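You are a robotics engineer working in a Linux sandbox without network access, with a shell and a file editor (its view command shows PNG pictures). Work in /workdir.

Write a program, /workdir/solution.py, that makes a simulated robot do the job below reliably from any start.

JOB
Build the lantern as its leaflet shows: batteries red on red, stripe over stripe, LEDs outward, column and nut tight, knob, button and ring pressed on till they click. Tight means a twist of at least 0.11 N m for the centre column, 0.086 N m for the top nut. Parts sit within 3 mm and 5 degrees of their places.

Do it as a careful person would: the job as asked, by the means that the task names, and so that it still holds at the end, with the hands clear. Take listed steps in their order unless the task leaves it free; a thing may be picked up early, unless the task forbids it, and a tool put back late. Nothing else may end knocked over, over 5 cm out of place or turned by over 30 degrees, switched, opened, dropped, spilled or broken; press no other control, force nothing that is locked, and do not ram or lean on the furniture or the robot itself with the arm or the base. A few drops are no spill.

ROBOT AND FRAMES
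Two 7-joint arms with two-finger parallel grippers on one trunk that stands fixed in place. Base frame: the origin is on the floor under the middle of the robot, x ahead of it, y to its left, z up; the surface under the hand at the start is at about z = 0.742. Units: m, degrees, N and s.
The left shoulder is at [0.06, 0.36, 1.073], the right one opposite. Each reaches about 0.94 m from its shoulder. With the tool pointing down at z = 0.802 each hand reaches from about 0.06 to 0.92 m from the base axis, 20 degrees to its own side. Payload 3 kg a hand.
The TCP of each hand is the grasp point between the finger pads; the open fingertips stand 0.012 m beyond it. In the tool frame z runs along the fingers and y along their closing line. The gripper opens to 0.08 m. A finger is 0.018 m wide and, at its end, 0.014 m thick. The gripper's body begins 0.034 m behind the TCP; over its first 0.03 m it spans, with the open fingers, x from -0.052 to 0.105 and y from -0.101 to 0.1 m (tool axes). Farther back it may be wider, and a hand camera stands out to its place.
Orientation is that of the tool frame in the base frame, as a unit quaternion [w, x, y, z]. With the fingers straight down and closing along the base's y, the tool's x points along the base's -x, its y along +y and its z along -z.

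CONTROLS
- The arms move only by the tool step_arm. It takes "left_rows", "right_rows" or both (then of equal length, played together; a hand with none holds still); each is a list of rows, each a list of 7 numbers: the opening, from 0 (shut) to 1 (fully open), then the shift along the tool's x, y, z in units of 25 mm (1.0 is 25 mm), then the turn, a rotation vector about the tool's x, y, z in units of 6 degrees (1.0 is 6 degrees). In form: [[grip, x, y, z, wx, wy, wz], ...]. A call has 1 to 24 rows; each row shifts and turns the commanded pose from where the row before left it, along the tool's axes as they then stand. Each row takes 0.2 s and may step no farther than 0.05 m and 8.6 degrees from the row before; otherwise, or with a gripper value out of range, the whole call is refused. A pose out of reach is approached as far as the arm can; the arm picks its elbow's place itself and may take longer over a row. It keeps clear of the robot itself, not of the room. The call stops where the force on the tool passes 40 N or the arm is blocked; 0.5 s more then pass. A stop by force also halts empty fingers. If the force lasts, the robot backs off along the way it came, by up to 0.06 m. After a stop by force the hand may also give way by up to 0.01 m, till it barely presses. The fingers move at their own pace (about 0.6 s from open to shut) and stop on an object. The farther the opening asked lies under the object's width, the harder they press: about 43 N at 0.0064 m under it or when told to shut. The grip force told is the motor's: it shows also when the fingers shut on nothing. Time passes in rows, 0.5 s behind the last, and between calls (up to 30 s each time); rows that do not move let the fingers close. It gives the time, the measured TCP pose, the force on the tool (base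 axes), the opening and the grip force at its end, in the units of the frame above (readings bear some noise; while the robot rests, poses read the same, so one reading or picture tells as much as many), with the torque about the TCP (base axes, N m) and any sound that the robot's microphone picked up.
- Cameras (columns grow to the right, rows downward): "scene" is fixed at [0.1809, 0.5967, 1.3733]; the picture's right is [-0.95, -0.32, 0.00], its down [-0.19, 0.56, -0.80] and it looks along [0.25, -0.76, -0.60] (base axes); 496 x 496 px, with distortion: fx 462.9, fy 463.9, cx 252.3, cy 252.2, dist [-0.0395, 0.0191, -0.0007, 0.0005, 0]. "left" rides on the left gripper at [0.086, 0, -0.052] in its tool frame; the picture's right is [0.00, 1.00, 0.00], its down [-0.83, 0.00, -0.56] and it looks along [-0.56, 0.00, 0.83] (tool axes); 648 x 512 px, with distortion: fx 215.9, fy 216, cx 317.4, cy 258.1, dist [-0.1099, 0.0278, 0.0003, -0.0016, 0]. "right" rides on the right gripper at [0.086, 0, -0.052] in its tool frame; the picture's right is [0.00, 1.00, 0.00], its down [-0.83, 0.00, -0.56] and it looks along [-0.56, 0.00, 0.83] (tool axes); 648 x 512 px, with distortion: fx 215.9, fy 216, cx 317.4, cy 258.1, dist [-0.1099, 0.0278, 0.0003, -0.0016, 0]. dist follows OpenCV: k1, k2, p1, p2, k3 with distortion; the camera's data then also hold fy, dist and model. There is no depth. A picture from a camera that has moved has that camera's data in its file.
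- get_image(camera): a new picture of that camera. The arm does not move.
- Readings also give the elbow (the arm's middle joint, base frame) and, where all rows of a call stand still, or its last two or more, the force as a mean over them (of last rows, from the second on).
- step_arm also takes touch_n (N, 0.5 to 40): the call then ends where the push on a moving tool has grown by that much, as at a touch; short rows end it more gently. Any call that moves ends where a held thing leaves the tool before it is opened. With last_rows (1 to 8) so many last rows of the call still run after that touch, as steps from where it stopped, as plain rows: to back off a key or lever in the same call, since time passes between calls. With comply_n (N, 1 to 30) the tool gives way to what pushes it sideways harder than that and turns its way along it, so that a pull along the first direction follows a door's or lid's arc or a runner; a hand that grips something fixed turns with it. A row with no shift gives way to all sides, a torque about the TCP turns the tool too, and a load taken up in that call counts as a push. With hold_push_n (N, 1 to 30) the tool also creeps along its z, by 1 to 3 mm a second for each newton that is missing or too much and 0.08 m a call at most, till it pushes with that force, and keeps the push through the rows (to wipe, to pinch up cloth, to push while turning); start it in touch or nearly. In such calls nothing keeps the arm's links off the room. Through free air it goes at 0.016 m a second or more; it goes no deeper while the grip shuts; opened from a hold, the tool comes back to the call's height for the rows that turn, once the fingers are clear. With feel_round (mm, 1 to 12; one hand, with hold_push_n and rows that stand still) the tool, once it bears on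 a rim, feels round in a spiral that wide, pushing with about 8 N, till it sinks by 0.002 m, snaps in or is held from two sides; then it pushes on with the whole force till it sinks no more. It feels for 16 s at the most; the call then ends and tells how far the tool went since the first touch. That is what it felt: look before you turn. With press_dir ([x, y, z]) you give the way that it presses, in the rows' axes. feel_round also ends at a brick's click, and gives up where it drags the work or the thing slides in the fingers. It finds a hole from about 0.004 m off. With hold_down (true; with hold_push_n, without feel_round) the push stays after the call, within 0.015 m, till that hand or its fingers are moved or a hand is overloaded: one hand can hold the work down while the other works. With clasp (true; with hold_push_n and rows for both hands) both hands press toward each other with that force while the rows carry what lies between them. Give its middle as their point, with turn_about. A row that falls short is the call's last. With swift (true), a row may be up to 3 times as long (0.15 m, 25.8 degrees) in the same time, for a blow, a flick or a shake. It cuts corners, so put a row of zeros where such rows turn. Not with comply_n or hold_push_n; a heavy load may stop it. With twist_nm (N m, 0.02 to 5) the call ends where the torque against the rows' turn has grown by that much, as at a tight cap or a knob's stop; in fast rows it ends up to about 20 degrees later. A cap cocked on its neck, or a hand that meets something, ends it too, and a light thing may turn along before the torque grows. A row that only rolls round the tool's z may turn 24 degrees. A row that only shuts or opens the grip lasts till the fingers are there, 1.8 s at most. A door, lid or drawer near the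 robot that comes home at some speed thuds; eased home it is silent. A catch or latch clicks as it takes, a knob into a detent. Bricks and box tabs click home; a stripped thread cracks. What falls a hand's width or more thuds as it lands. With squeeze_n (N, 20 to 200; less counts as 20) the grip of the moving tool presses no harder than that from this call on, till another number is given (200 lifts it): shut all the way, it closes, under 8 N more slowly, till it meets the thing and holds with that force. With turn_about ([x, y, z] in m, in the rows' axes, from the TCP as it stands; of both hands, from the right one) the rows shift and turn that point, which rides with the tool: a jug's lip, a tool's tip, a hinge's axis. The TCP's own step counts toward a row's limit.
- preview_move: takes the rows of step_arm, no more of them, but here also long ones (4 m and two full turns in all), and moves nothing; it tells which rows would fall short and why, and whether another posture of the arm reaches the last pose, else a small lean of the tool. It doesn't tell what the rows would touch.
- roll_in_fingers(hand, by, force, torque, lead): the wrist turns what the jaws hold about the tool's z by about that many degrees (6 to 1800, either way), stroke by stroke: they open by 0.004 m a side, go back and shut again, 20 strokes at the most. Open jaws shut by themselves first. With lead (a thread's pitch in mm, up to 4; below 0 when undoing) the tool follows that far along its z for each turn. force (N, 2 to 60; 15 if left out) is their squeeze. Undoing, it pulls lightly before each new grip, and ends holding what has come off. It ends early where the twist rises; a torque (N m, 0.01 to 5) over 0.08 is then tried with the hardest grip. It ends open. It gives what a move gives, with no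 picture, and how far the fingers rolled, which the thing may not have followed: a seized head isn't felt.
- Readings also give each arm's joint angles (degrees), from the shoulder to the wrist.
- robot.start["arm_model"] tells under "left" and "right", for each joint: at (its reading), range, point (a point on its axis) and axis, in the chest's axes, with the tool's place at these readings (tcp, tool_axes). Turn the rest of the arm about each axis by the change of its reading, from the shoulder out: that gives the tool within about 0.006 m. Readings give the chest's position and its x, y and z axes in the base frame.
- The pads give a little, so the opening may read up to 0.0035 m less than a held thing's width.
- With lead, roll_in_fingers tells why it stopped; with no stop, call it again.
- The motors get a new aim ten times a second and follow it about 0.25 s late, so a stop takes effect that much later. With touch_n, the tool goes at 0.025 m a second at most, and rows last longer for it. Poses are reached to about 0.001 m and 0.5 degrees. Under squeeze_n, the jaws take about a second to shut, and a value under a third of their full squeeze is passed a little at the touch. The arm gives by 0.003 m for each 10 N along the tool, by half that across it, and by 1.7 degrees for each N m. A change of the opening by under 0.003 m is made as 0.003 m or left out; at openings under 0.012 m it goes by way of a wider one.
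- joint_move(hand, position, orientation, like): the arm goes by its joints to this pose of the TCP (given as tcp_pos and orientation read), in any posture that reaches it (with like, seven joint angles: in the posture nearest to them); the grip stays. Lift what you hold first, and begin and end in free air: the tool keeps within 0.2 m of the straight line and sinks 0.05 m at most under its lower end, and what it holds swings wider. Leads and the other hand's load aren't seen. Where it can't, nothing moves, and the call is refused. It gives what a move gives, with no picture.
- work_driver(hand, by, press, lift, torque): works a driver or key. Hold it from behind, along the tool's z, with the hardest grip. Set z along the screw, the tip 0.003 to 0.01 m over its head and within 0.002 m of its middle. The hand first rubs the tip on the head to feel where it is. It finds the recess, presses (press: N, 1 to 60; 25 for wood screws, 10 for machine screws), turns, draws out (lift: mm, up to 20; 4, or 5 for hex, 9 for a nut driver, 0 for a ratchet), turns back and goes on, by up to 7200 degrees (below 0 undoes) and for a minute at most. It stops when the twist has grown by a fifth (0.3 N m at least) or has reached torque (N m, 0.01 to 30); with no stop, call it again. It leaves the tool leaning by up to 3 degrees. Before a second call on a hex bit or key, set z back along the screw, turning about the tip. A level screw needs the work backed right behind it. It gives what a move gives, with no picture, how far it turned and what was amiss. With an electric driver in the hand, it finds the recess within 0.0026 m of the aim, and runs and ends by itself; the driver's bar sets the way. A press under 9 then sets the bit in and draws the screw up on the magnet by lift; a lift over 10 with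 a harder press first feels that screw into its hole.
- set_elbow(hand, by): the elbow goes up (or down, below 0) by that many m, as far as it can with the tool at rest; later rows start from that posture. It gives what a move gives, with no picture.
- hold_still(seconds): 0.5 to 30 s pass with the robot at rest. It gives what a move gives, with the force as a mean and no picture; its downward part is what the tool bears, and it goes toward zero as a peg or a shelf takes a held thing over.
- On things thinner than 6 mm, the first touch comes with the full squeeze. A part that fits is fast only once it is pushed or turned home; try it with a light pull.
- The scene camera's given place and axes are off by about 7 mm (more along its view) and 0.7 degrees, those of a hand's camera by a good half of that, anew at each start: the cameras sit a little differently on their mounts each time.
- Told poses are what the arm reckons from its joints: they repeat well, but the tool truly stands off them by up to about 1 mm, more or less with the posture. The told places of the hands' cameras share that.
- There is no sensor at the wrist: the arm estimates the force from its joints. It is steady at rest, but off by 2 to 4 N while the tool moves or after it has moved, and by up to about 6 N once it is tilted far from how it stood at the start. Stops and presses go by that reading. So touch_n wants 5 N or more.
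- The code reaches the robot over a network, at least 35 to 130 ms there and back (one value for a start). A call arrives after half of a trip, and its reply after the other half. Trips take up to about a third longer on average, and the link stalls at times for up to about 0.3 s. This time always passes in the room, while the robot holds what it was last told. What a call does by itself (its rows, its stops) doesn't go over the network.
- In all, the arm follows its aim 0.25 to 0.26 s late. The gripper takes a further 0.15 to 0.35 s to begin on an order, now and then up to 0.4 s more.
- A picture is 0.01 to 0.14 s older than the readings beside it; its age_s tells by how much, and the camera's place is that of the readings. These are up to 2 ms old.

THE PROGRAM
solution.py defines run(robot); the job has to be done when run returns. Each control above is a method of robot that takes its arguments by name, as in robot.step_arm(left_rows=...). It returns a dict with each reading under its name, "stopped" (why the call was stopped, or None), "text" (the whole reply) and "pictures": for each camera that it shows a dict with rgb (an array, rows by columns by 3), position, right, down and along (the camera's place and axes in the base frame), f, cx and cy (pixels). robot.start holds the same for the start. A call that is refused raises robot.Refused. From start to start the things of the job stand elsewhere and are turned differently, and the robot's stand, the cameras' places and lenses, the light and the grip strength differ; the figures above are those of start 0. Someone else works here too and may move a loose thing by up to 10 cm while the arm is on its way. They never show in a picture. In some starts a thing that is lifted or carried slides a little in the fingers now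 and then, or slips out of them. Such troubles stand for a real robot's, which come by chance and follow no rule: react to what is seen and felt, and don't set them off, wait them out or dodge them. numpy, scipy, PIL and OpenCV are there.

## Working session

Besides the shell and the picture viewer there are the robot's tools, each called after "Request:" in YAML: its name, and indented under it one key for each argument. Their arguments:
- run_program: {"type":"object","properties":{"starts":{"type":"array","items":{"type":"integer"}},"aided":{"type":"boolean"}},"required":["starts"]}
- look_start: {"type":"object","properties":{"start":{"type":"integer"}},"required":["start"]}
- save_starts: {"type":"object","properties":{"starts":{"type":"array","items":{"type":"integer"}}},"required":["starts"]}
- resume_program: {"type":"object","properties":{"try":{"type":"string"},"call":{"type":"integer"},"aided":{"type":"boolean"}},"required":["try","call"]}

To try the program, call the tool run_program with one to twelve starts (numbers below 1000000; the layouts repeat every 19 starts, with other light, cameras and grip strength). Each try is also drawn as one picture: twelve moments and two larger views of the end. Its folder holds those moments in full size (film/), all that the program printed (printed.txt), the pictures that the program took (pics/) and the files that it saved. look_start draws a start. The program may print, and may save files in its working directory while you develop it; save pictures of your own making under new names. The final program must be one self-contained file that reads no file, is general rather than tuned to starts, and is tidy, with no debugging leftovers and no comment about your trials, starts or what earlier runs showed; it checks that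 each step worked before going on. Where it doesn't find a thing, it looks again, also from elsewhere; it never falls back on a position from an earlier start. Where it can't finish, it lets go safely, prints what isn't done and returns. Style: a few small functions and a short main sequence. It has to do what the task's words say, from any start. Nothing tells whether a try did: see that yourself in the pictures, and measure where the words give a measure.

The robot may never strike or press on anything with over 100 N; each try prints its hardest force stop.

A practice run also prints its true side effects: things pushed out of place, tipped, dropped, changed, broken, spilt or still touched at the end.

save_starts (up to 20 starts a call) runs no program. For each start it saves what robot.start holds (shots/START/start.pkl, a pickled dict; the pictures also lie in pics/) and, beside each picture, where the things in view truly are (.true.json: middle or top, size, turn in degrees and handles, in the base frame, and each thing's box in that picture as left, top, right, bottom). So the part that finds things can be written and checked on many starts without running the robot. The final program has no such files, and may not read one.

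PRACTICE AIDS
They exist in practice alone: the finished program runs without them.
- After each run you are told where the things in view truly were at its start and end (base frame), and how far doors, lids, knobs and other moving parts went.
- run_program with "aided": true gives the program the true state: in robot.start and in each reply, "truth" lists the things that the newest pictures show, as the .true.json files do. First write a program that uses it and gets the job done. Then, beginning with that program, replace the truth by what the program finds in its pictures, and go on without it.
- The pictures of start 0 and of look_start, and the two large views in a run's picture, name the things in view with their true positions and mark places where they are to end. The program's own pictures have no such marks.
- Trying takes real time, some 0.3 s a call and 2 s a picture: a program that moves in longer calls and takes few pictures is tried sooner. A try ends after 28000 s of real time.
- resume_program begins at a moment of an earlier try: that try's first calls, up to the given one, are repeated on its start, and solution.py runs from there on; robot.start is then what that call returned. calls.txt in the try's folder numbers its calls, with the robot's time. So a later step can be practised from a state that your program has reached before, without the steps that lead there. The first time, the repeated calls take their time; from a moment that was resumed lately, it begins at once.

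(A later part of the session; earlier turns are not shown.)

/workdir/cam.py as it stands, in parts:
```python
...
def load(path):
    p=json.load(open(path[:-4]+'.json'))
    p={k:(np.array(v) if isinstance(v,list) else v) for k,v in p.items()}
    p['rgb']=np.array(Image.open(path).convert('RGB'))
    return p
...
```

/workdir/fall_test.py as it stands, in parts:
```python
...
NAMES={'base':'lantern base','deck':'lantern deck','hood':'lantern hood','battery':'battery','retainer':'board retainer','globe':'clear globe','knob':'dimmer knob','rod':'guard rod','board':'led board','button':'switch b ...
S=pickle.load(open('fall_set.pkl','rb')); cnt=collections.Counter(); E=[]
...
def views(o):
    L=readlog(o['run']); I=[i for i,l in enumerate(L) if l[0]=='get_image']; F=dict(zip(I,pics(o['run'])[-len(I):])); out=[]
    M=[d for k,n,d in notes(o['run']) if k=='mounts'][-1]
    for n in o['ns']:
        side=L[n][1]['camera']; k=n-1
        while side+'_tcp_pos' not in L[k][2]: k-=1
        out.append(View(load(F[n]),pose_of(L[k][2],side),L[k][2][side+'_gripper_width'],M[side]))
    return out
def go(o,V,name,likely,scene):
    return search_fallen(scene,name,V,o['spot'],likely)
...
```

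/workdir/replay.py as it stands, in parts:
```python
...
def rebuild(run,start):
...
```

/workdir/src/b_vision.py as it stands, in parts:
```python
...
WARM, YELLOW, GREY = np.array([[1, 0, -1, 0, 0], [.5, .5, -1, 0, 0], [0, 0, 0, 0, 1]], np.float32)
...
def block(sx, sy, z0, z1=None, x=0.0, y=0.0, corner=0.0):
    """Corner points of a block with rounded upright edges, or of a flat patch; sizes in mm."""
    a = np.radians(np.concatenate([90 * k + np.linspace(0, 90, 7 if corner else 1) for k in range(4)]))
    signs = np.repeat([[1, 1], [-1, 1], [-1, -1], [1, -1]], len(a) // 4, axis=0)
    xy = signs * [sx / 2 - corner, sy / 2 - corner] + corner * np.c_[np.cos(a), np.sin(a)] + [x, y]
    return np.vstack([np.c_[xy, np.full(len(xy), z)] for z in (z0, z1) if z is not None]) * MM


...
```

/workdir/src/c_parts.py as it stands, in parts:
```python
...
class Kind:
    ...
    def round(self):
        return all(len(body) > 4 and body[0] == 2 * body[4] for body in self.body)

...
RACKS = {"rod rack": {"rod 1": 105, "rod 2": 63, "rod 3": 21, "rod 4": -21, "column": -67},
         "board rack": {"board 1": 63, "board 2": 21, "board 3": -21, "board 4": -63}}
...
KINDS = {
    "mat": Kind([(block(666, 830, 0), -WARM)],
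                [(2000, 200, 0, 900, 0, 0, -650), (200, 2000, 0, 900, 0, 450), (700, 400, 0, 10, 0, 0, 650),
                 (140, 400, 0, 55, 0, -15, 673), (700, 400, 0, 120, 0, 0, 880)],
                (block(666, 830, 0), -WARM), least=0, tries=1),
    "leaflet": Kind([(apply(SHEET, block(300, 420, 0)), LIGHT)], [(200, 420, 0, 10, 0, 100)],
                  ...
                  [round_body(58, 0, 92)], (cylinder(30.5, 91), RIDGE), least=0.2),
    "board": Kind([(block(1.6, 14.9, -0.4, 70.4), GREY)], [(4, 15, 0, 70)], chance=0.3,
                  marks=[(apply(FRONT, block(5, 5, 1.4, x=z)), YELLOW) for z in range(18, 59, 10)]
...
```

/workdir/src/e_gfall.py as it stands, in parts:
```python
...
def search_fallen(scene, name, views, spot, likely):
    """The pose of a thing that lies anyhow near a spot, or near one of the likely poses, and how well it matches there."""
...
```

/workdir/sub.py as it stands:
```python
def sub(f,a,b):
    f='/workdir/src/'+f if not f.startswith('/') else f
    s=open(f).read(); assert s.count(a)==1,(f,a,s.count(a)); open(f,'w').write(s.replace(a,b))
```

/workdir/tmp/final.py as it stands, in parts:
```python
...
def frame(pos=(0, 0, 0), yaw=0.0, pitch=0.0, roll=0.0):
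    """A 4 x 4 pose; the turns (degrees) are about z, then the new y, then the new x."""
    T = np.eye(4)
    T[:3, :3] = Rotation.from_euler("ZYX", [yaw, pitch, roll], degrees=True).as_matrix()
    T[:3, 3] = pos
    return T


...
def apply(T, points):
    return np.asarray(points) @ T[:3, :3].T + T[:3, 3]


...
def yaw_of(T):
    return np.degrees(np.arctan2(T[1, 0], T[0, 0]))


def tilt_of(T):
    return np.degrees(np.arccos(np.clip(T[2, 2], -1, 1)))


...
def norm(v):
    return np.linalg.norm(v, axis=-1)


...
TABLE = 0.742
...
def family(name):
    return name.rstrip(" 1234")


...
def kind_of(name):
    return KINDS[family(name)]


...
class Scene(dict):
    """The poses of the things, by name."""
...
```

View /workdir/tmp/r105b.png

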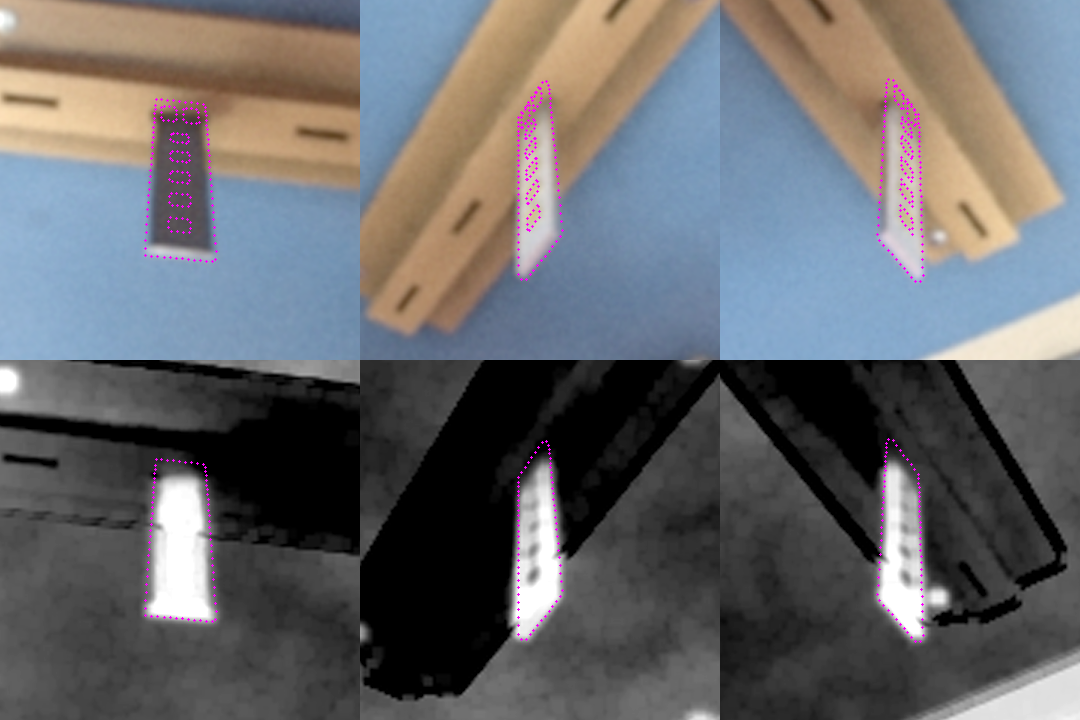

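```bash
cd /workdir && cat > gt.py <<'EOF'
from fall_test import *
import fall_test
def make(mode,k):
    def g(rgb):
        smooth = cv2.GaussianBlur(rgb, (0, 0), 0.6)
        smooth *= 100 / (smooth.max(2, keepdims=True) + 10)
        warmth = smooth[..., 0] - smooth[..., 2]
        seam = np.minimum(*(cv2.dilate(side, np.ones((k, k))) for side in (warmth, -warmth))).clip(0)
        p=np.ptp(smooth,axis=2)
        return cv2.morphologyEx(-{'old':p,'sum':p+seam,'max':np.maximum(p,seam)}[mode], cv2.MORPH_OPEN, np.ones((3, 3)))
    return g
VAR={'old':make('old',5),'max5':make('max',5),'sum5':make('sum',5)}
def job(a):
    i,var,x=a; dev.greyness=VAR[var]; o=E[i]; V=views(o)
    if x is None:
        name=o['name']; scene=Scene(o['scene']); old=scene.pop(name)
        pose,score=go(o,V,name,[frame((*o['spot'],TABLE+0.006)) if o['drop'] else old,old],scene); c=apply(pose,kind_of(name).middle)
        T=[t for t in o['truth'] if t['name']==NAMES[family(name)]]; t=min(T,key=lambda t:norm(c-t['centre'])) if T else None
        return f"{score:5.2f} err {norm(c-t['centre'])*1000 if t else -1:3.0f} tilt {tilt_of(pose):3.0f}/{t and t['tilt']}"
    sc=Scene(o['scene']); sc.pop(x); pose,score=go(o,V,x,[frame((*o['spot'],TABLE+0.006))],sc)
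    return f"{score:5.2f}"
if __name__=='__main__':
    from multiprocessing import Pool
    cv2.setNumThreads(1)
    if sys.argv[1]=='pos': J=[(i,None) for i,o in enumerate(E) if family(o['name']) in ('board','rod','nut','column')]
    else:
        J=[(i,x) for i,o in enumerate(E) for x in ('board 4','rod 4') if family(o['name'])!=family(x) and norm(o['scene'][x][:2,3]-o['spot'])>.19
           and min(norm(o['scene'][r][:2,3]-o['spot']) for r in RACKS)<0.15][::2]
    print(len(J),flush=True)
    with Pool(2) as P:
        R=P.imap(job,[(i,v,x) for i,x in J for v in VAR])
        for i,x in J: print(i,E[i]['run'][:3]+E[i]['run'][9:],x or E[i]['name'],*['| '+next(R) for v in VAR],flush=True)
EOF
export OMP_NUM_THREADS=1 OPENBLAS_NUM_THREADS=1
python3 gt.py pos > tmp/gt_pos.txt 2>&1; python3 gt.py neg > tmp/gt_neg.txt 2>&1; cat tmp/gt_pos.txt tmp/gt_neg.txt
```

```text
Still running in the background as job /tmp/bash_jobs.1000/6d512f118c9d (pid 15500).
```

```bash
cd /workdir; cat /tmp/bash_jobs.1000/6d512f118c9d/rc 2>/dev/null; wc -l tmp/gt_pos.txt tmp/gt_neg.txt; head -1 tmp/gt_pos.txt; pgrep -fa gt.py | head -3
```

```text
0
  34 tmp/gt_pos.txt
  29 tmp/gt_neg.txt
  63 total
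33
```

```bash
cd /workdir && cat tmp/gt_pos.txt tmp/gt_neg.txt | tr -s ' '
```

```text
33
16 03853 column | 0.12 err 2 tilt 90/91 | 0.12 err 2 tilt 91/91 | 0.13 err 2 tilt 91/91
20 03856 board 1 | 0.50 err 0 tilt 90/90 | 0.42 err 0 tilt 90/90 | 0.42 err 0 tilt 90/90
35 04065 rod 4 | 0.54 err 1 tilt 90/90 | 0.54 err 1 tilt 90/90 | 0.54 err 1 tilt 90/90
50 04070 board 3 | 0.33 err 1 tilt 1/0 | 0.33 err 1 tilt 1/0 | 0.33 err 1 tilt 1/0
51 04070 rod 4 | 0.34 err 1 tilt 1/1 | 0.35 err 1 tilt 1/1 | 0.30 err 1 tilt 2/1
52 04070 rod 4 | 0.38 err 1 tilt 1/1 | 0.38 err 1 tilt 1/1 | 0.33 err 1 tilt 0/1
53 04070 rod 4 | 0.35 err 1 tilt 1/1 | 0.35 err 1 tilt 1/1 | 0.29 err 1 tilt 2/1
54 04071 board 2 | 0.31 err 2 tilt 3/2 | 0.31 err 2 tilt 3/2 | 0.26 err 2 tilt 2/2
55 04071 rod 3 | 0.51 err 0 tilt 90/90 | 0.51 err 0 tilt 90/90 | 0.50 err 0 tilt 90/90
56 04071 rod 4 | 0.37 err 0 tilt 0/0 | 0.36 err 1 tilt 1/0 | 0.32 err 0 tilt 1/0
57 04071 rod 3 | 0.33 err 1 tilt 90/90 | 0.32 err 1 tilt 90/90 | 0.21 err 1 tilt 90/90
58 04071 rod 4 | 0.33 err 1 tilt 1/0 | 0.34 err 1 tilt 1/0 | 0.30 err 1 tilt 1/0
61 04172 nut | 0.46 err 0 tilt 146/146 | 0.45 err 0 tilt 147/146 | 0.46 err 0 tilt 147/146
62 04172 nut | 0.47 err 1 tilt 180/180 | 0.48 err 1 tilt 180/180 | 0.48 err 1 tilt 180/180
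63 04172 nut | 0.45 err 1 tilt 90/90 | 0.45 err 1 tilt 90/90 | 0.45 err 1 tilt 90/90
67 04177 board 4 | 0.28 err 1 tilt 2/3 | 0.28 err 1 tilt 2/3 | 0.28 err 1 tilt 2/3
69 04271 board 4 | 0.24 err 3 tilt 112/115 | 0.22 err 3 tilt 112/115 | 0.15 err 2 tilt 114/115
70 04271 board 4 | 0.26 err 3 tilt 114/115 | 0.23 err 2 tilt 114/115 | 0.11 err 1 tilt 112/115
71 04271 board 4 | -0.05 err 128 tilt 9/115 | -0.06 err 143 tilt 27/115 | -0.06 err 55 tilt 91/2
84 04284 nut | 0.52 err 1 tilt 0/0 | 0.52 err 1 tilt 0/0 | 0.52 err 1 tilt 0/0
85 04285 rod 1 | 0.24 err 1 tilt 0/0 | 0.25 err 1 tilt 0/0 | 0.20 err 1 tilt 1/0
93 04371 board 2 | 0.39 err 1 tilt 90/90 | 0.29 err 1 tilt 90/90 | 0.27 err 1 tilt 90/90
94 04371 board 2 | 0.37 err 2 tilt 90/90 | 0.27 err 2 tilt 90/90 | 0.25 err 2 tilt 90/90
95 04371 board 2 | 0.35 err 1 tilt 90/90 | 0.27 err 1 tilt 90/90 | 0.04 err 228 tilt 90/90
99 04388 board 1 | 0.50 err 1 tilt 87/87 | 0.44 err 1 tilt 86/87 | 0.42 err 1 tilt 86/87
100 04388 board 1 | 0.51 err 1 tilt 90/90 | 0.47 err 1 tilt 90/90 | 0.47 err 1 tilt 90/90
101 04388 board 1 | 0.52 err 1 tilt 90/90 | 0.44 err 1 tilt 90/90 | 0.40 err 1 tilt 90/90
103 04392 rod 4 | 0.52 err 0 tilt 90/90 | 0.52 err 0 tilt 90/90 | 0.52 err 0 tilt 90/90
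106 04394 board 2 | 0.47 err 1 tilt 90/90 | 0.37 err 1 tilt 90/90 | 0.36 err 1 tilt 90/90
107 04394 board 2 | 0.48 err 0 tilt 90/90 | 0.37 err 0 tilt 90/90 | 0.34 err 0 tilt 90/90
108 04394 board 2 | 0.48 err 1 tilt 90/90 | 0.38 err 1 tilt 90/90 | 0.37 err 1 tilt 90/90
109 04394 rod 4 | 0.51 err 1 tilt 90/90 | 0.51 err 1 tilt 90/90 | 0.49 err 1 tilt 90/90
110 04394 rod 4 | 0.51 err 1 tilt 90/90 | 0.51 err 1 tilt 90/90 | 0.48 err 1 tilt 90/90
28
1 03749 rod 4 | -0.21 | -0.24 | 0.04
8 03753 rod 4 | -0.02 | -0.02 | -0.05
15 03849 board 4 | 0.29 | -0.14 | -0.02
16 03853 board 4 | 0.16 | 0.15 | 0.17
23 03860 rod 4 | 0.06 | 0.04 | 0.02
30 04061 board 4 | 0.16 | -0.01 | 0.02
32 04063 rod 4 | 0.06 | 0.05 | 0.09
39 04065 board 4 | 0.20 | 0.04 | 0.06
40 04065 board 4 | 0.17 | 0.04 | 0.07
41 04065 board 4 | 0.21 | -0.03 | 0.38
44 04067 rod 4 | -0.03 | 0.00 | 0.05
45 04068 rod 4 | 0.18 | -0.25 | -0.01
51 04070 board 4 | 0.20 | -0.02 | 0.17
53 04070 board 4 | 0.25 | -0.04 | 0.18
56 04071 board 4 | 0.33 | -0.02 | 0.19
58 04071 board 4 | 0.31 | 0.03 | 0.10
60 04170 rod 4 | 0.05 | -0.05 | 0.09
61 04172 rod 4 | 0.09 | -0.18 | 0.23
67 04177 rod 4 | 0.09 | -0.08 | 0.06
70 04271 rod 4 | 0.14 | 0.13 | 0.05
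76 04280 board 4 | 0.10 | 0.04 | 0.15
81 04284 board 4 | -0.10 | -0.29 | -0.05
87 04287 rod 4 | 0.00 | 0.01 | 0.05
92 04287 rod 4 | 0.11 | -0.24 | -0.21
94 04371 rod 4 | 0.21 | 0.14 | 0.02
99 04388 rod 4 | 0.19 | 0.11 | 0.09
101 04388 rod 4 | 0.15 | 0.09 | 0.05
109 04394 board 4 | 0.27 | 0.27 | 0.27
```

```bash
cd /workdir && python3 - <<'EOF'
from sub import sub
sub('b_vision.py','''for side in (warmth, -warmth))).clip(0)
    return cv2.morphologyEx(-np.ptp(smooth, axis=2) - seam, cv2.MORPH_OPEN, np.ones((3, 3)))''','''for side in (warmth, -warmth)))
    return cv2.morphologyEx(-np.maximum(np.ptp(smooth, axis=2), seam), cv2.MORPH_OPEN, np.ones((3, 3)))''')
EOF
cat > gt2.py <<'EOF'
from fall_test import *
VAR={'now':block(1.6,14.9,-.4,70.4),'mid':block(1.4,14.4,-.2,70.2),'true':block(1.2,14,0,70),'wide':block(1.8,15.4,-.6,70.6)}
def job(a):
    i,var=a; KINDS['board'].looks=[(VAR[var],GREY)]
    if i<0:
        scene,V=pickle.load(open('tmp/r105.pkl','rb')); scene=Scene(scene); old=scene.pop('board 2'); V=[V[n] for n in (292,295,299)]
        pose,score=search_fallen(scene,'board 2',V,old[:2,3],[frame((*old[:2,3],TABLE+0.006),yaw_of(old)),old])
        return f"{score:.2f} err {norm((pose-old)[:3,3])*1000:.0f}"
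    o=E[i]; V=views(o); scene=Scene(o['scene']); old=scene.pop(o['name'])
    pose,score=go(o,V,o['name'],[frame((*o['spot'],TABLE+0.006)) if o['drop'] else old,old],scene); c=apply(pose,KINDS['board'].middle)
    T=[t for t in o['truth'] if t['name']=='led board']; t=min(T,key=lambda t:norm(c-t['centre']))
    return f"{score:.2f} err {norm(c-t['centre'])*1000:.0f} up {pose[2,0]:.1f}"
if __name__=='__main__':
    from multiprocessing import Pool
    cv2.setNumThreads(1)
    idx=[-1,20,50,54,67,69,93,94,99,106]
    with Pool(2) as P:
        R=P.imap(job,[(i,v) for i in idx for v in VAR])
        for i in idx: print(i,*['| '+next(R) for v in VAR],flush=True)
EOF
export OMP_NUM_THREADS=1 OPENBLAS_NUM_THREADS=1
python3 replay.py >/dev/null; python3 gt2.py
```

```text
-1 | 0.26 err 1 | 0.27 err 1 | 0.26 err 1 | 0.24 err 1
20 | 0.42 err 0 up -1.0 | 0.39 err 0 up -1.0 | 0.36 err 0 up -1.0 | 0.44 err 0 up -1.0
50 | 0.33 err 1 up -0.0 | 0.35 err 1 up -0.0 | 0.35 err 1 up -0.0 | 0.29 err 1 up -0.0
54 | 0.31 err 2 up -0.0 | 0.32 err 2 up -0.0 | 0.30 err 2 up -0.0 | 0.29 err 2 up -0.0
67 | 0.28 err 1 up 0.0 | 0.29 err 1 up 0.0 | 0.26 err 1 up 0.0 | 0.26 err 1 up 0.0
69 | 0.22 err 3 up -0.2 | 0.20 err 3 up -0.2 | 0.21 err 4 up -0.2 | 0.21 err 2 up -0.2
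93 | 0.29 err 1 up -1.0 | 0.09 err 1 up -1.0 | 0.07 err 9 up -0.6 | 0.36 err 1 up -1.0
94 | 0.27 err 2 up -1.0 | 0.26 err 2 up -1.0 | 0.24 err 1 up -1.0 | 0.34 err 2 up -1.0
99 | 0.44 err 1 up -1.0 | 0.41 err 1 up -1.0 | 0.38 err 1 up -1.0 | 0.46 err 1 up -1.0
106 | 0.37 err 1 up -1.0 | 0.32 err 1 up -1.0 | 0.21 err 9 up -1.0 | 0.41 err 1 up -1.0
```

```bash
cd /workdir && python3 - <<'EOF'
from sub import sub
sub('c_parts.py','Kind([(block(1.6, 14.9, -0.4, 70.4), GREY)], [(4, 15, 0, 70)], chance=0.3,','Kind([(block(1.7, 15.2, -0.5, 70.5), GREY)], [(4, 15, 0, 70)], chance=0.21,')
EOF
cat > gt3.py <<'EOF'
from fall_test import *
def job(i):
    o=E[i]; V=views(o); sc=Scene(o['scene']); sc.pop('board 4')
    pose,score=go(o,V,'board 4',[frame((*o['spot'],TABLE+0.006))],sc)
    return score,apply(pose,KINDS['board'].middle)
if __name__=='__main__':
    from multiprocessing import Pool
    cv2.setNumThreads(1)
    idx=[i for i,o in enumerate(E) if family(o['name'])!='board' and norm(o['scene']['board 4'][:2,3]-o['spot'])>.19]
    print(len(idx),flush=True); S=[]
    with Pool(2) as P:
        for i,(s,c) in zip(idx,P.imap(job,idx)):
            S.append(s)
            if s>0.13: print(i,E[i]['run'],E[i]['name'],round(s,2),(c*1000).round(),(E[i]['spot']*1000).round(),flush=True)
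    print(np.percentile(S,[50,75,90,100]))
EOF
export OMP_NUM_THREADS=1 OPENBLAS_NUM_THREADS=1
timeout 570 python3 gt3.py
```

```text
61
14 037_start56 base 0.23 [639.  84. 744.] [560.  30.]
16 038_start53 column 0.15 [ 688. -169.  753.] [ 650. -230.]
29 040_start61 base 0.19 [595. -64. 746.] [ 610. -120.]
33 040_start63 ring 0.17 [252. -82. 750.] [360. -20.]
35 040_start65 rod 4 0.23 [ 513. -327.  744.] [ 520. -370.]
57 040_start71 rod 3 0.33 [729. 205. 745.] [680. 180.]
64 041_start76 battery 1 0.14 [499. -81. 766.] [ 430. -170.]
65 041_start76 battery 2 0.15 [297. -21. 743.] [350. -60.]
66 041_start76 battery 2 0.14 [496. -76. 762.] [ 560. -160.]
78 042_start83 ring 0.16 [ 757. -277.  751.] [ 660. -220.]
104 043_start93 base 0.28 [414. -74. 753.] [520. -90.]
109 043_start94 rod 4 0.27 [ 542. -142.  750.] [ 560. -190.]
110 043_start94 rod 4 0.27 [ 545. -141.  750.] [ 570. -180.]
[0.04 0.1  0.19 0.33]
```

```bash
cd /workdir && cat > gt4.py <<'EOF'
from replay import *
dev.log=lambda *a:None
NEW=dev.greyness
def OLD(rgb):
    s=cv2.GaussianBlur(rgb,(0,0),0.6); return cv2.morphologyEx(-100*np.ptp(s,axis=2)/(s.max(2)+10),cv2.MORPH_OPEN,np.ones((3,3)))
def job(r):
    out=[]
    for g in (OLD,NEW):
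        dev.greyness=g; out.append(rebuild(r,105)[0])
    a,b=out
    return r,sorted(set(a)^set(b)),round(max(norm((a[n]-b[n])[:3,3]) for n in a if n in b)*1000,2),'nut' in b
if __name__=='__main__':
    from multiprocessing import Pool
    cv2.setNumThreads(1)
    with Pool(2) as P:
        for l in P.imap(job,[d.split('/')[-1] for d in sorted(glob.glob('runs/04[78]_*'))][::2]): print(*l,flush=True)
EOF
export OMP_NUM_THREADS=1 OPENBLAS_NUM_THREADS=1
timeout 560 python3 gt4.py; python3 final.py; diff old/solution_048.py solution.py
```

```text
047_start100 [] 0.01 True
047_start102 [] 0.0 True
047_start104 [] 0.02 True
047_start96 [] 0.0 True
047_start98 [] 0.0 True
048_start105 [] 0.02 True
048_start107 [] 0.0 True
048_start109 [] 0.06 True
048_start111 [] 0.01 True
048_start113 [] 0.0 True
undefined set() lines 1854 longest 142
108a109,117
> def greyness(rgb):
>     """How grey each pixel is; the grey seam where a warm and a cold colour blur into each other does not count."""
>     smooth = cv2.GaussianBlur(rgb, (0, 0), 0.6)
>     smooth *= 100 / (smooth.max(2, keepdims=True) + 10)
>     warmth = smooth[..., 0] - smooth[..., 2]
>     seam = np.minimum(*(cv2.dilate(side, np.ones((5, 5))) for side in (warmth, -warmth)))
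>     return cv2.morphologyEx(-np.maximum(np.ptp(smooth, axis=2), seam), cv2.MORPH_OPEN, np.ones((3, 3)))
> 
> 
119,121c128
<         smooth = cv2.GaussianBlur(rgb, (0, 0), 0.6)
<         grey = cv2.morphologyEx(-100 * np.ptp(smooth, axis=2) / (smooth.max(2) + 10), cv2.MORPH_OPEN, np.ones((3, 3)))
<         self.image, self.layers = np.dstack([rgb, lines, grey]), {}
---
>         self.image, self.layers = np.dstack([rgb, lines, greyness(rgb)]), {}
354c361
<     "board": Kind([(block(1.6, 14.9, -0.4, 70.4), GREY)], [(4, 15, 0, 70)], chance=0.3,
---
>     "board": Kind([(block(1.7, 15.2, -0.5, 70.5), GREY)], [(4, 15, 0, 70)], chance=0.21,
```

Request:
run_program:
  starts: [105,115,116,117,118,119,120,121,122,123,124]

```text
start 105: the program ran to its end; ended at 1529 s after 567 calls; force stops 0; side effects: none; picture: runs/050_start105/film.png
truly, at the start (base frame, m): lantern base middle [0.592, -0.05, 0.752], turned 108.0 degrees; battery middle [0.438, 0.315, 0.759], turned 100.0 degrees; battery middle [0.691, 0.023, 0.759], turned -109.0 degrees; lantern deck middle [0.471, 0.199, 0.768], turned -23.0 degrees; led board middle [0.641, 0.268, 0.783], turned -90.0 degrees; led board middle [0.639, 0.226, 0.783], turned -90.0 degrees; led board middle [0.639, 0.184, 0.783], turned -90.0 degrees; led board middle [0.639, 0.142, 0.783], turned -90.0 degrees; guard rod middle [0.665, -0.21, 0.794], turned -90.0 degrees; guard rod middle [0.665, -0.252, 0.794], turned -90.0 degrees; guard rod middle [0.665, -0.294, 0.794], turned -90.0 degrees; guard rod middle [0.665, -0.336, 0.794], turned -90.0 degrees; board retainer middle [0.521, -0.347, 0.749], turned 38.0 degrees; clear globe middle [0.755, -0.392, 0.788], turned -173.0 degrees; lantern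 hood middle [0.412, -0.481, 0.756], turned -98.0 degrees; dimmer knob middle [0.726, 0.206, 0.749], turned 174.0 degrees
truly, at the end (base frame, m): lantern base middle [0.499, -0.001, 0.752], turned 116.0 degrees; lantern deck middle [0.499, -0.001, 0.778], turned 116.0 degrees; led board middle [0.512, 0.006, 0.827], turned 116.0 degrees; led board middle [0.485, -0.008, 0.827], turned -64.0 degrees; led board middle [0.493, 0.011, 0.827], turned -154.0 degrees; guard rod middle [0.457, 0.013, 0.834], turned -19.0 degrees; guard rod middle [0.54, -0.016, 0.834], turned 161.0 degrees; guard rod middle [0.513, 0.04, 0.834], turned -19.0 degrees; board retainer middle [0.499, -0.001, 0.863], turned 79.0 degrees; clear globe middle [0.498, -0.001, 0.834], turned -131.0 degrees; lantern hood middle [0.498, -0.001, 0.887], turned -46.0 degrees; dimmer knob middle [0.535, 0.016, 0.795], turned 17.0 degrees; switch button middle [0.463, -0.019, 0.795], turned 120.0 degrees; centre column middle [0.499, -0.001, 0.837], turned -58.0 degrees; top nut middle [0.499, -0.001, 0.907], turned -80.0 degrees; hanging ring middle [0.499, -0.001, 0.94], turned -64.0 degrees

start 115: the program ran to its end; ended at 1485 s after 531 calls; force stops 0; side effects: none; picture: runs/050_start115/film.png
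truly, at the start (base frame, m): lantern base middle [0.658, 0.023, 0.752], turned -101.0 degrees; battery middle [0.507, 0.183, 0.759], turned -114.0 degrees; battery middle [0.533, 0.0, 0.759], turned -86.0 degrees; lantern deck middle [0.782, 0.249, 0.768], turned -69.0 degrees; led board middle [0.691, 0.318, 0.783], turned -90.0 degrees; led board middle [0.689, 0.276, 0.783], turned -90.0 degrees; led board middle [0.689, 0.234, 0.783], turned -90.0 degrees; led board middle [0.689, 0.192, 0.783], turned -90.0 degrees; guard rod middle [0.715, -0.16, 0.794], turned -90.0 degrees; guard rod middle [0.715, -0.202, 0.794], turned -90.0 degrees; guard rod middle [0.715, -0.244, 0.794], turned -90.0 degrees; guard rod middle [0.715, -0.286, 0.794], turned -90.0 degrees; board retainer middle [0.598, -0.129, 0.749], turned 92.0 degrees; clear globe middle [0.518, -0.262, 0.788], turned 2.0 degrees; lantern hood middle [0.633, -0.259, 0.756], turned 89.0 degrees; dimmer knob middle [0.443, 0.107, 0.749], turned 150.0 degrees
truly, at the end (base frame, m): lantern base middle [0.654, 0.018, 0.752], turned -113.0 degrees; lantern deck middle [0.655, 0.018, 0.778], turned -113.0 degrees; clear globe middle [0.654, 0.017, 0.834], turned 10.0 degrees; lantern hood middle [0.655, 0.018, 0.887], turned 107.0 degrees; dimmer knob middle [0.618, 0.033, 0.795], turned 83.0 degrees; centre column middle [0.654, 0.018, 0.837], turned -74.0 degrees; top nut middle [0.654, 0.018, 0.907], turned -166.0 degrees; hanging ring middle [0.654, 0.018, 0.94], turned -112.0 degrees

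start 116: the program ran to its end; ended at 1438 s after 540 calls; force stops 0; side effects: none; picture: runs/050_start116/film.png
truly, at the start (base frame, m): lantern base middle [0.542, 0.048, 0.752], turned -174.0 degrees; battery middle [0.373, 0.167, 0.759], turned 58.0 degrees; battery middle [0.657, 0.281, 0.759], turned -91.0 degrees; lantern deck middle [0.475, 0.336, 0.768], turned 22.0 degrees; led board middle [0.591, 0.368, 0.783], turned -90.0 degrees; led board middle [0.589, 0.326, 0.783], turned -90.0 degrees; led board middle [0.589, 0.284, 0.783], turned -90.0 degrees; led board middle [0.589, 0.242, 0.783], turned -90.0 degrees; guard rod middle [0.615, -0.11, 0.794], turned -90.0 degrees; guard rod middle [0.615, -0.152, 0.794], turned -90.0 degrees; guard rod middle [0.615, -0.194, 0.794], turned -90.0 degrees; guard rod middle [0.615, -0.236, 0.794], turned -90.0 degrees; board retainer middle [0.568, 0.185, 0.749], turned -175.0 degrees; clear globe middle [0.385, -0.036, 0.788], turned -101.0 degrees; lantern hood middle [0.391, -0.298, 0.756], turned 105.0 degrees; dimmer knob middle [0.688, 0.35, 0.749], turned 12.0 degrees
truly, at the end (base frame, m): lantern base middle [0.543, 0.048, 0.752], turned -180.0 degrees; lantern deck middle [0.544, 0.048, 0.778], turned 180.0 degrees; guard rod middle [0.513, 0.017, 0.834], turned -135.0 degrees; clear globe middle [0.544, 0.047, 0.834], turned -97.0 degrees; lantern hood middle [0.544, 0.048, 0.887], turned 141.0 degrees; switch button middle [0.544, 0.008, 0.795], turned 117.0 degrees; centre column middle [0.543, 0.048, 0.837], turned -80.0 degrees; top nut middle [0.544, 0.048, 0.907], turned -104.0 degrees; hanging ring middle [0.544, 0.048, 0.94], turned 1.0 degrees

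start 117: the program ran to its end; ended at 1615 s after 636 calls; force stops 0; side effects: none; picture: runs/050_start117/film.png
truly, at the start (base frame, m): lantern base middle [0.537, -0.002, 0.752], turned -94.0 degrees; battery middle [0.6, 0.294, 0.759], turned -109.0 degrees; battery middle [0.394, 0.366, 0.759], turned -92.0 degrees; lantern deck middle [0.403, 0.192, 0.768], turned 103.0 degrees; led board middle [0.541, 0.368, 0.783], turned -90.0 degrees; led board middle [0.539, 0.326, 0.783], turned -90.0 degrees; led board middle [0.539, 0.284, 0.783], turned -90.0 degrees; led board middle [0.539, 0.242, 0.783], turned -90.0 degrees; guard rod middle [0.565, -0.11, 0.794], turned -90.0 degrees; guard rod middle [0.565, -0.152, 0.794], turned -90.0 degrees; guard rod middle [0.565, -0.194, 0.794], turned -90.0 degrees; guard rod middle [0.565, -0.236, 0.794], turned -90.0 degrees; board retainer middle [0.455, -0.24, 0.749], turned -167.0 degrees; clear globe middle [0.478, -0.136, 0.788], turned 70.0 degrees; lantern hood middle [0.307, -0.376, 0.756], turned 146.0 degrees; dimmer knob middle [0.293, -0.139, 0.749], turned 123.0 degrees
truly, at the end (base frame, m): lantern base middle [0.46, 0.071, 0.752], turned -123.0 degrees; lantern deck middle [0.46, 0.07, 0.778], turned -123.0 degrees; led board middle [0.448, 0.078, 0.827], turned -123.0 degrees; guard rod middle [0.503, 0.079, 0.834], turned -33.0 degrees; guard rod middle [0.469, 0.028, 0.834], turned -78.0 degrees; guard rod middle [0.451, 0.113, 0.834], turned -77.0 degrees; guard rod middle [0.417, 0.061, 0.834], turned 87.0 degrees; board retainer middle [0.46, 0.07, 0.863], turned -138.0 degrees; clear globe middle [0.46, 0.071, 0.834], turned 84.0 degrees; lantern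 hood middle [0.461, 0.07, 0.887], turned 71.0 degrees; dimmer knob middle [0.426, 0.092, 0.795], turned 151.0 degrees; switch button middle [0.493, 0.049, 0.795], turned -127.0 degrees; centre column middle [0.46, 0.071, 0.837], turned -74.0 degrees; top nut middle [0.46, 0.071, 0.907], turned -171.0 degrees; hanging ring middle [0.46, 0.071, 0.94], turned 58.0 degrees

start 118: the program ran to its end; ended at 2153 s after 859 calls; force stops 0; side effects: none; picture: runs/050_start118/film.png
truly, at the start (base frame, m): lantern base middle [0.608, -0.123, 0.752], turned -2.0 degrees; battery middle [0.437, -0.282, 0.759], turned 40.0 degrees; battery middle [0.533, 0.234, 0.759], turned 112.0 degrees; lantern deck middle [0.415, 0.088, 0.768], turned -37.0 degrees; led board middle [0.591, 0.218, 0.783], turned -90.0 degrees; led board middle [0.589, 0.176, 0.783], turned -90.0 degrees; led board middle [0.589, 0.134, 0.783], turned -90.0 degrees; led board middle [0.589, 0.092, 0.783], turned -90.0 degrees; guard rod middle [0.615, -0.26, 0.794], turned -90.0 degrees; guard rod middle [0.615, -0.302, 0.794], turned -90.0 degrees; guard rod middle [0.615, -0.344, 0.794], turned -90.0 degrees; guard rod middle [0.615, -0.386, 0.794], turned -90.0 degrees; board retainer middle [0.509, -0.209, 0.749], turned 6.0 degrees; clear globe middle [0.347, -0.197, 0.788], turned 22.0 degrees; lantern hood middle [0.507, -0.543, 0.756], turned 102.0 degrees; dimmer knob middle [0.498, -0.278, 0.749], turned 103.0 degrees
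truly, at the end (base frame, m): lantern base middle [0.511, -0.091, 0.752], turned -6.0 degrees; lantern deck middle [0.51, -0.091, 0.778], turned -6.0 degrees; led board middle [0.496, -0.089, 0.827], turned -97.0 degrees; led board middle [0.512, -0.078, 0.827], turned 174.0 degrees; guard rod middle [0.544, -0.064, 0.834], turned -141.0 degrees; guard rod middle [0.483, -0.057, 0.834], turned -51.0 degrees; guard rod middle [0.476, -0.119, 0.834], turned 39.0 degrees; clear globe middle [0.51, -0.091, 0.834], turned 29.0 degrees; lantern hood middle [0.51, -0.092, 0.887], turned 155.0 degrees; dimmer knob middle [0.506, -0.131, 0.795], turned 142.0 degrees; switch button middle [0.515, -0.052, 0.795], turned -137.0 degrees; centre column middle [0.511, -0.091, 0.837], turned -71.0 degrees; top nut middle [0.511, -0.091, 0.907], turned -178.0 degrees; hanging ring middle [0.511, -0.091, 0.94], turned -7.0 degrees

start 119: the program ran to its end; ended at 1580 s after 552 calls; force stops 0; side effects: none; picture: runs/050_start119/film.png
truly, at the start (base frame, m): lantern base middle [0.572, -0.14, 0.752], turned 79.0 degrees; battery middle [0.487, 0.315, 0.759], turned -52.0 degrees; battery middle [0.66, -0.028, 0.759], turned 9.0 degrees; lantern deck middle [0.533, 0.166, 0.768], turned -168.0 degrees; led board middle [0.641, 0.318, 0.783], turned -90.0 degrees; led board middle [0.639, 0.276, 0.783], turned -90.0 degrees; led board middle [0.639, 0.234, 0.783], turned -90.0 degrees; led board middle [0.639, 0.192, 0.783], turned -90.0 degrees; guard rod middle [0.665, -0.16, 0.794], turned -90.0 degrees; guard rod middle [0.665, -0.202, 0.794], turned -90.0 degrees; guard rod middle [0.665, -0.244, 0.794], turned -90.0 degrees; guard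 rod middle [0.665, -0.286, 0.794], turned -90.0 degrees; board retainer middle [0.583, -0.326, 0.749], turned -125.0 degrees; clear globe middle [0.56, 0.017, 0.788], turned -141.0 degrees; lantern hood middle [0.452, -0.355, 0.756], turned 115.0 degrees; dimmer knob middle [0.456, 0.046, 0.749], turned -85.0 degrees
truly, at the end (base frame, m): lantern base middle [0.472, -0.139, 0.752], turned 84.0 degrees; lantern deck middle [0.472, -0.139, 0.778], turned 84.0 degrees; led board middle [0.484, -0.141, 0.827], turned 84.0 degrees; led board middle [0.459, -0.138, 0.827], turned -96.0 degrees; led board middle [0.473, -0.126, 0.827], turned 174.0 degrees; guard rod middle [0.444, -0.105, 0.834], turned -51.0 degrees; guard rod middle [0.438, -0.167, 0.834], turned 39.0 degrees; guard rod middle [0.505, -0.112, 0.834], turned -50.0 degrees; board retainer middle [0.472, -0.139, 0.863], turned -130.0 degrees; clear globe middle [0.472, -0.14, 0.834], turned -162.0 degrees; lantern hood middle [0.472, -0.14, 0.887], turned 142.0 degrees; dimmer knob middle [0.511, -0.143, 0.795], turned -106.0 degrees; switch button middle [0.432, -0.135, 0.795], turned 17.0 degrees; centre column middle [0.472, -0.139, 0.837], turned -79.0 degrees; top nut middle [0.472, -0.139, 0.907], turned -53.0 degrees; hanging ring middle [0.472, -0.139, 0.94], turned -96.0 degrees

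start 120: the program ran to its end; ended at 1739 s after 672 calls; force stops 0; side effects: none; picture: runs/050_start120/film.png
truly, at the start (base frame, m): lantern base middle [0.568, 0.074, 0.752], turned 123.0 degrees; battery middle [0.319, 0.088, 0.759], turned -118.0 degrees; battery middle [0.442, 0.045, 0.759], turned 8.0 degrees; lantern deck middle [0.343, 0.33, 0.768], turned -24.0 degrees; led board middle [0.541, 0.368, 0.783], turned -90.0 degrees; led board middle [0.539, 0.326, 0.783], turned -90.0 degrees; led board middle [0.539, 0.284, 0.783], turned -90.0 degrees; led board middle [0.539, 0.242, 0.783], turned -90.0 degrees; guard rod middle [0.565, -0.11, 0.794], turned -90.0 degrees; guard rod middle [0.565, -0.152, 0.794], turned -90.0 degrees; guard rod middle [0.565, -0.194, 0.794], turned -90.0 degrees; guard rod middle [0.565, -0.236, 0.794], turned -90.0 degrees; board retainer middle [0.496, -0.054, 0.749], turned 85.0 degrees; clear globe middle [0.392, -0.16, 0.788], turned -157.0 degrees; lantern hood middle [0.339, -0.334, 0.756], turned 37.0 degrees; dimmer knob middle [0.436, 0.097, 0.749], turned 47.0 degrees
truly, at the end (base frame, m): lantern base middle [0.372, -0.038, 0.752], turned 61.0 degrees; lantern deck middle [0.373, -0.038, 0.778], turned 61.0 degrees; led board middle [0.379, -0.027, 0.827], turned 151.0 degrees; led board middle [0.361, -0.032, 0.827], turned -119.0 degrees; guard rod middle [0.361, 0.004, 0.834], turned -74.0 degrees; guard rod middle [0.33, -0.05, 0.834], turned -164.0 degrees; guard rod middle [0.385, -0.08, 0.834], turned -74.0 degrees; guard rod middle [0.415, -0.026, 0.834], turned -89.0 degrees; board retainer middle [0.372, -0.038, 0.863], turned 48.0 degrees; clear globe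 middle [0.373, -0.038, 0.834], turned 178.0 degrees; lantern hood middle [0.373, -0.038, 0.887], turned 54.0 degrees; dimmer knob middle [0.408, -0.058, 0.795], turned 92.0 degrees; switch button middle [0.338, -0.018, 0.795], turned 146.0 degrees; centre column middle [0.372, -0.038, 0.837], turned -76.0 degrees; top nut middle [0.372, -0.038, 0.907], turned 95.0 degrees; hanging ring middle [0.372, -0.038, 0.94], turned -117.0 degrees

start 121: the program ran to its end; ended at 1582 s after 627 calls; force stops 0; side effects: none; picture: runs/050_start121/film.png
truly, at the start (base frame, m): lantern base middle [0.482, -0.254, 0.752], turned 3.0 degrees; battery middle [0.624, -0.018, 0.759], turned -82.0 degrees; battery middle [0.703, 0.173, 0.759], turned -28.0 degrees; lantern deck middle [0.489, -0.002, 0.768], turned -63.0 degrees; led board middle [0.591, 0.168, 0.783], turned -90.0 degrees; led board middle [0.589, 0.126, 0.783], turned -90.0 degrees; led board middle [0.589, 0.084, 0.783], turned -90.0 degrees; led board middle [0.589, 0.042, 0.783], turned -90.0 degrees; guard rod middle [0.615, -0.31, 0.794], turned -90.0 degrees; guard rod middle [0.615, -0.352, 0.794], turned -90.0 degrees; guard rod middle [0.615, -0.394, 0.794], turned -90.0 degrees; guard rod middle [0.615, -0.436, 0.794], turned -90.0 degrees; board retainer middle [0.364, -0.51, 0.749], turned -101.0 degrees; clear globe middle [0.717, -0.551, 0.788], turned 79.0 degrees; lantern hood middle [0.5, -0.482, 0.756], turned 111.0 degrees; dimmer knob middle [0.345, 0.119, 0.749], turned 142.0 degrees
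truly, at the end (base frame, m): lantern base middle [0.429, -0.149, 0.752], turned -2.0 degrees; lantern deck middle [0.429, -0.149, 0.778], turned -2.0 degrees; led board middle [0.443, -0.149, 0.827], turned 88.0 degrees; led board middle [0.429, -0.136, 0.827], turned 178.0 degrees; led board middle [0.416, -0.148, 0.827], turned -92.0 degrees; guard rod middle [0.399, -0.117, 0.834], turned -46.0 degrees; guard rod middle [0.397, -0.179, 0.834], turned -151.0 degrees; guard rod middle [0.461, -0.118, 0.834], turned 43.0 degrees; board retainer middle [0.429, -0.149, 0.863], turned -41.0 degrees; clear globe middle [0.43, -0.149, 0.834], turned 121.0 degrees; lantern hood middle [0.429, -0.149, 0.887], turned 151.0 degrees; dimmer knob middle [0.428, -0.189, 0.795], turned 170.0 degrees; switch button middle [0.43, -0.109, 0.795], turned -129.0 degrees; centre column middle [0.429, -0.149, 0.837], turned -63.0 degrees; top nut middle [0.429, -0.149, 0.907], turned 32.0 degrees; hanging ring middle [0.429, -0.149, 0.94], turned -2.0 degrees

start 122: the program ran to its end; ended at 1647 s after 657 calls; force stops 0; side effects: none; picture: runs/050_start122/film.png
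truly, at the start (base frame, m): lantern base middle [0.421, -0.291, 0.752], turned -173.0 degrees; battery middle [0.581, 0.196, 0.759], turned -86.0 degrees; battery middle [0.597, -0.09, 0.759], turned 43.0 degrees; lantern deck middle [0.426, 0.178, 0.768], turned 161.0 degrees; led board middle [0.541, 0.168, 0.783], turned -90.0 degrees; led board middle [0.539, 0.126, 0.783], turned -90.0 degrees; led board middle [0.539, 0.084, 0.783], turned -90.0 degrees; led board middle [0.539, 0.042, 0.783], turned -90.0 degrees; guard rod middle [0.565, -0.31, 0.794], turned -90.0 degrees; guard rod middle [0.565, -0.352, 0.794], turned -90.0 degrees; guard rod middle [0.565, -0.394, 0.794], turned -90.0 degrees; guard rod middle [0.565, -0.436, 0.794], turned -90.0 degrees; board retainer middle [0.301, -0.329, 0.749], turned -176.0 degrees; clear globe middle [0.419, -0.443, 0.788], turned -66.0 degrees; lantern hood middle [0.294, -0.455, 0.756], turned 104.0 degrees; dimmer knob middle [0.463, 0.058, 0.749], turned -23.0 degrees
truly, at the end (base frame, m): lantern base middle [0.369, -0.069, 0.752], turned 178.0 degrees; lantern deck middle [0.369, -0.069, 0.778], turned 178.0 degrees; led board middle [0.382, -0.069, 0.827], turned 88.0 degrees; led board middle [0.368, -0.082, 0.827], turned -2.0 degrees; led board middle [0.354, -0.068, 0.827], turned -92.0 degrees; led board middle [0.37, -0.054, 0.827], turned 177.0 degrees; guard rod middle [0.399, -0.101, 0.834], turned 132.0 degrees; guard rod middle [0.34, -0.037, 0.834], turned 43.0 degrees; guard rod middle [0.402, -0.039, 0.834], turned 43.0 degrees; guard rod middle [0.337, -0.098, 0.834], turned -136.0 degrees; board retainer middle [0.369, -0.068, 0.863], turned -162.0 degrees; clear globe middle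 [0.369, -0.069, 0.834], turned -7.0 degrees; lantern hood middle [0.369, -0.068, 0.887], turned 119.0 degrees; dimmer knob middle [0.371, -0.029, 0.795], turned -116.0 degrees; switch button middle [0.368, -0.109, 0.795], turned -29.0 degrees; centre column middle [0.369, -0.069, 0.837], turned -43.0 degrees

start 123: the program ran to its end; ended at 1453 s after 565 calls; force stops 0; side effects: none; picture: runs/050_start123/film.png
truly, at the start (base frame, m): lantern base middle [0.608, -0.043, 0.752], turned -124.0 degrees; battery middle [0.427, 0.146, 0.759], turned 112.0 degrees; battery middle [0.692, 0.321, 0.759], turned 127.0 degrees; lantern deck middle [0.542, 0.314, 0.768], turned -85.0 degrees; led board middle [0.641, 0.318, 0.783], turned -90.0 degrees; led board middle [0.639, 0.276, 0.783], turned -90.0 degrees; led board middle [0.639, 0.234, 0.783], turned -90.0 degrees; led board middle [0.639, 0.192, 0.783], turned -90.0 degrees; guard rod middle [0.665, -0.16, 0.794], turned -90.0 degrees; guard rod middle [0.665, -0.202, 0.794], turned -90.0 degrees; guard rod middle [0.665, -0.244, 0.794], turned -90.0 degrees; guard rod middle [0.665, -0.286, 0.794], turned -90.0 degrees; board retainer middle [0.405, -0.38, 0.749], turned -22.0 degrees; clear globe middle [0.758, -0.375, 0.788], turned -141.0 degrees; lantern hood middle [0.53, -0.299, 0.756], turned -60.0 degrees; dimmer knob middle [0.701, -0.214, 0.749], turned -146.0 degrees
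truly, at the end (base frame, m): lantern base middle [0.53, -0.001, 0.752], turned -127.0 degrees; lantern deck middle [0.53, -0.001, 0.778], turned -126.0 degrees; clear globe middle [0.529, -0.001, 0.834], turned -100.0 degrees; lantern hood middle [0.53, -0.001, 0.887], turned -18.0 degrees; dimmer knob middle [0.498, 0.023, 0.795], turned 177.0 degrees; switch button middle [0.562, -0.025, 0.795], turned 45.0 degrees; centre column middle [0.53, -0.001, 0.837], turned -75.0 degrees; top nut middle [0.53, -0.001, 0.907], turned -147.0 degrees; hanging ring middle [0.53, -0.001, 0.94], turned -127.0 degrees

start 124: the program ran to its end; ended at 1513 s after 552 calls; force stops 0; side effects: none; picture: runs/050_start124/film.png
truly, at the start (base frame, m): lantern base middle [0.592, -0.05, 0.752], turned 108.0 degrees; battery middle [0.438, 0.315, 0.759], turned 100.0 degrees; battery middle [0.691, 0.023, 0.759], turned -109.0 degrees; lantern deck middle [0.471, 0.199, 0.768], turned -23.0 degrees; led board middle [0.641, 0.268, 0.783], turned -90.0 degrees; led board middle [0.639, 0.226, 0.783], turned -90.0 degrees; led board middle [0.639, 0.184, 0.783], turned -90.0 degrees; led board middle [0.639, 0.142, 0.783], turned -90.0 degrees; guard rod middle [0.665, -0.21, 0.794], turned -90.0 degrees; guard rod middle [0.665, -0.252, 0.794], turned -90.0 degrees; guard rod middle [0.665, -0.294, 0.794], turned -90.0 degrees; guard rod middle [0.665, -0.336, 0.794], turned -90.0 degrees; board retainer middle [0.521, -0.347, 0.749], turned 38.0 degrees; clear globe middle [0.755, -0.392, 0.788], turned -173.0 degrees; lantern hood middle [0.412, -0.481, 0.756], turned -98.0 degrees; dimmer knob middle [0.726, 0.206, 0.749], turned 174.0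 degrees
truly, at the end (base frame, m): lantern base middle [0.494, -0.004, 0.752], turned 118.0 degrees; lantern deck middle [0.494, -0.005, 0.778], turned 118.0 degrees; guard rod middle [0.481, -0.046, 0.834], turned 53.0 degrees; clear globe middle [0.493, -0.005, 0.834], turned -142.0 degrees; lantern hood middle [0.493, -0.004, 0.887], turned -41.0 degrees; switch button middle [0.458, -0.023, 0.795], turned 122.0 degrees; centre column middle [0.494, -0.004, 0.837], turned -51.0 degrees; top nut middle [0.494, -0.004, 0.907], turned -105.0 degrees; hanging ring middle [0.494, -0.004, 0.94], turned -62.0 degrees
```

```bash
cd /workdir && for d in runs/050_start*; do echo "$d printed: [$(cat $d/printed.txt)] $(cmp $d/solution.py solution.py && echo same) rolls $(grep -c roll_in $d/calls.txt)"; done; tail -42 runs/050_start122/calls.txt | awk '{printf "%s:%s ",$1,$4}'
```

```text
runs/050_start105 printed: [] same rolls 6
runs/050_start115 printed: [] same rolls 8
runs/050_start116 printed: [] same rolls 7
runs/050_start117 printed: [] same rolls 7
runs/050_start118 printed: [] same rolls 6
runs/050_start119 printed: [] same rolls 9
runs/050_start120 printed: [] same rolls 7
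runs/050_start121 printed: [] same rolls 6
runs/050_start122 printed: [] same rolls 6
runs/050_start123 printed: [] same rolls 6
runs/050_start124 printed: [] same rolls 7
616:step_arm 617:step_arm 618:step_arm 619:step_arm 620:step_arm 621:step_arm 622:step_arm 623:step_arm 624:step_arm 625:step_arm 626:step_arm 627:step_arm 628:step_arm 629:step_arm 630:step_arm 631:step_arm 632:step_arm 633:joint_move 634:step_arm 635:step_arm 636:step_arm 637:get_image 638:step_arm 639:step_arm 640:step_arm 641:step_arm 642:step_arm 643:step_arm 644:step_arm 645:step_arm 646:step_arm 647:step_arm 648:step_arm 649:step_arm 650:step_arm 651:step_arm 652:step_arm 653:step_arm 654:step_arm 655:step_arm 656:step_arm 657:joint_move 
```

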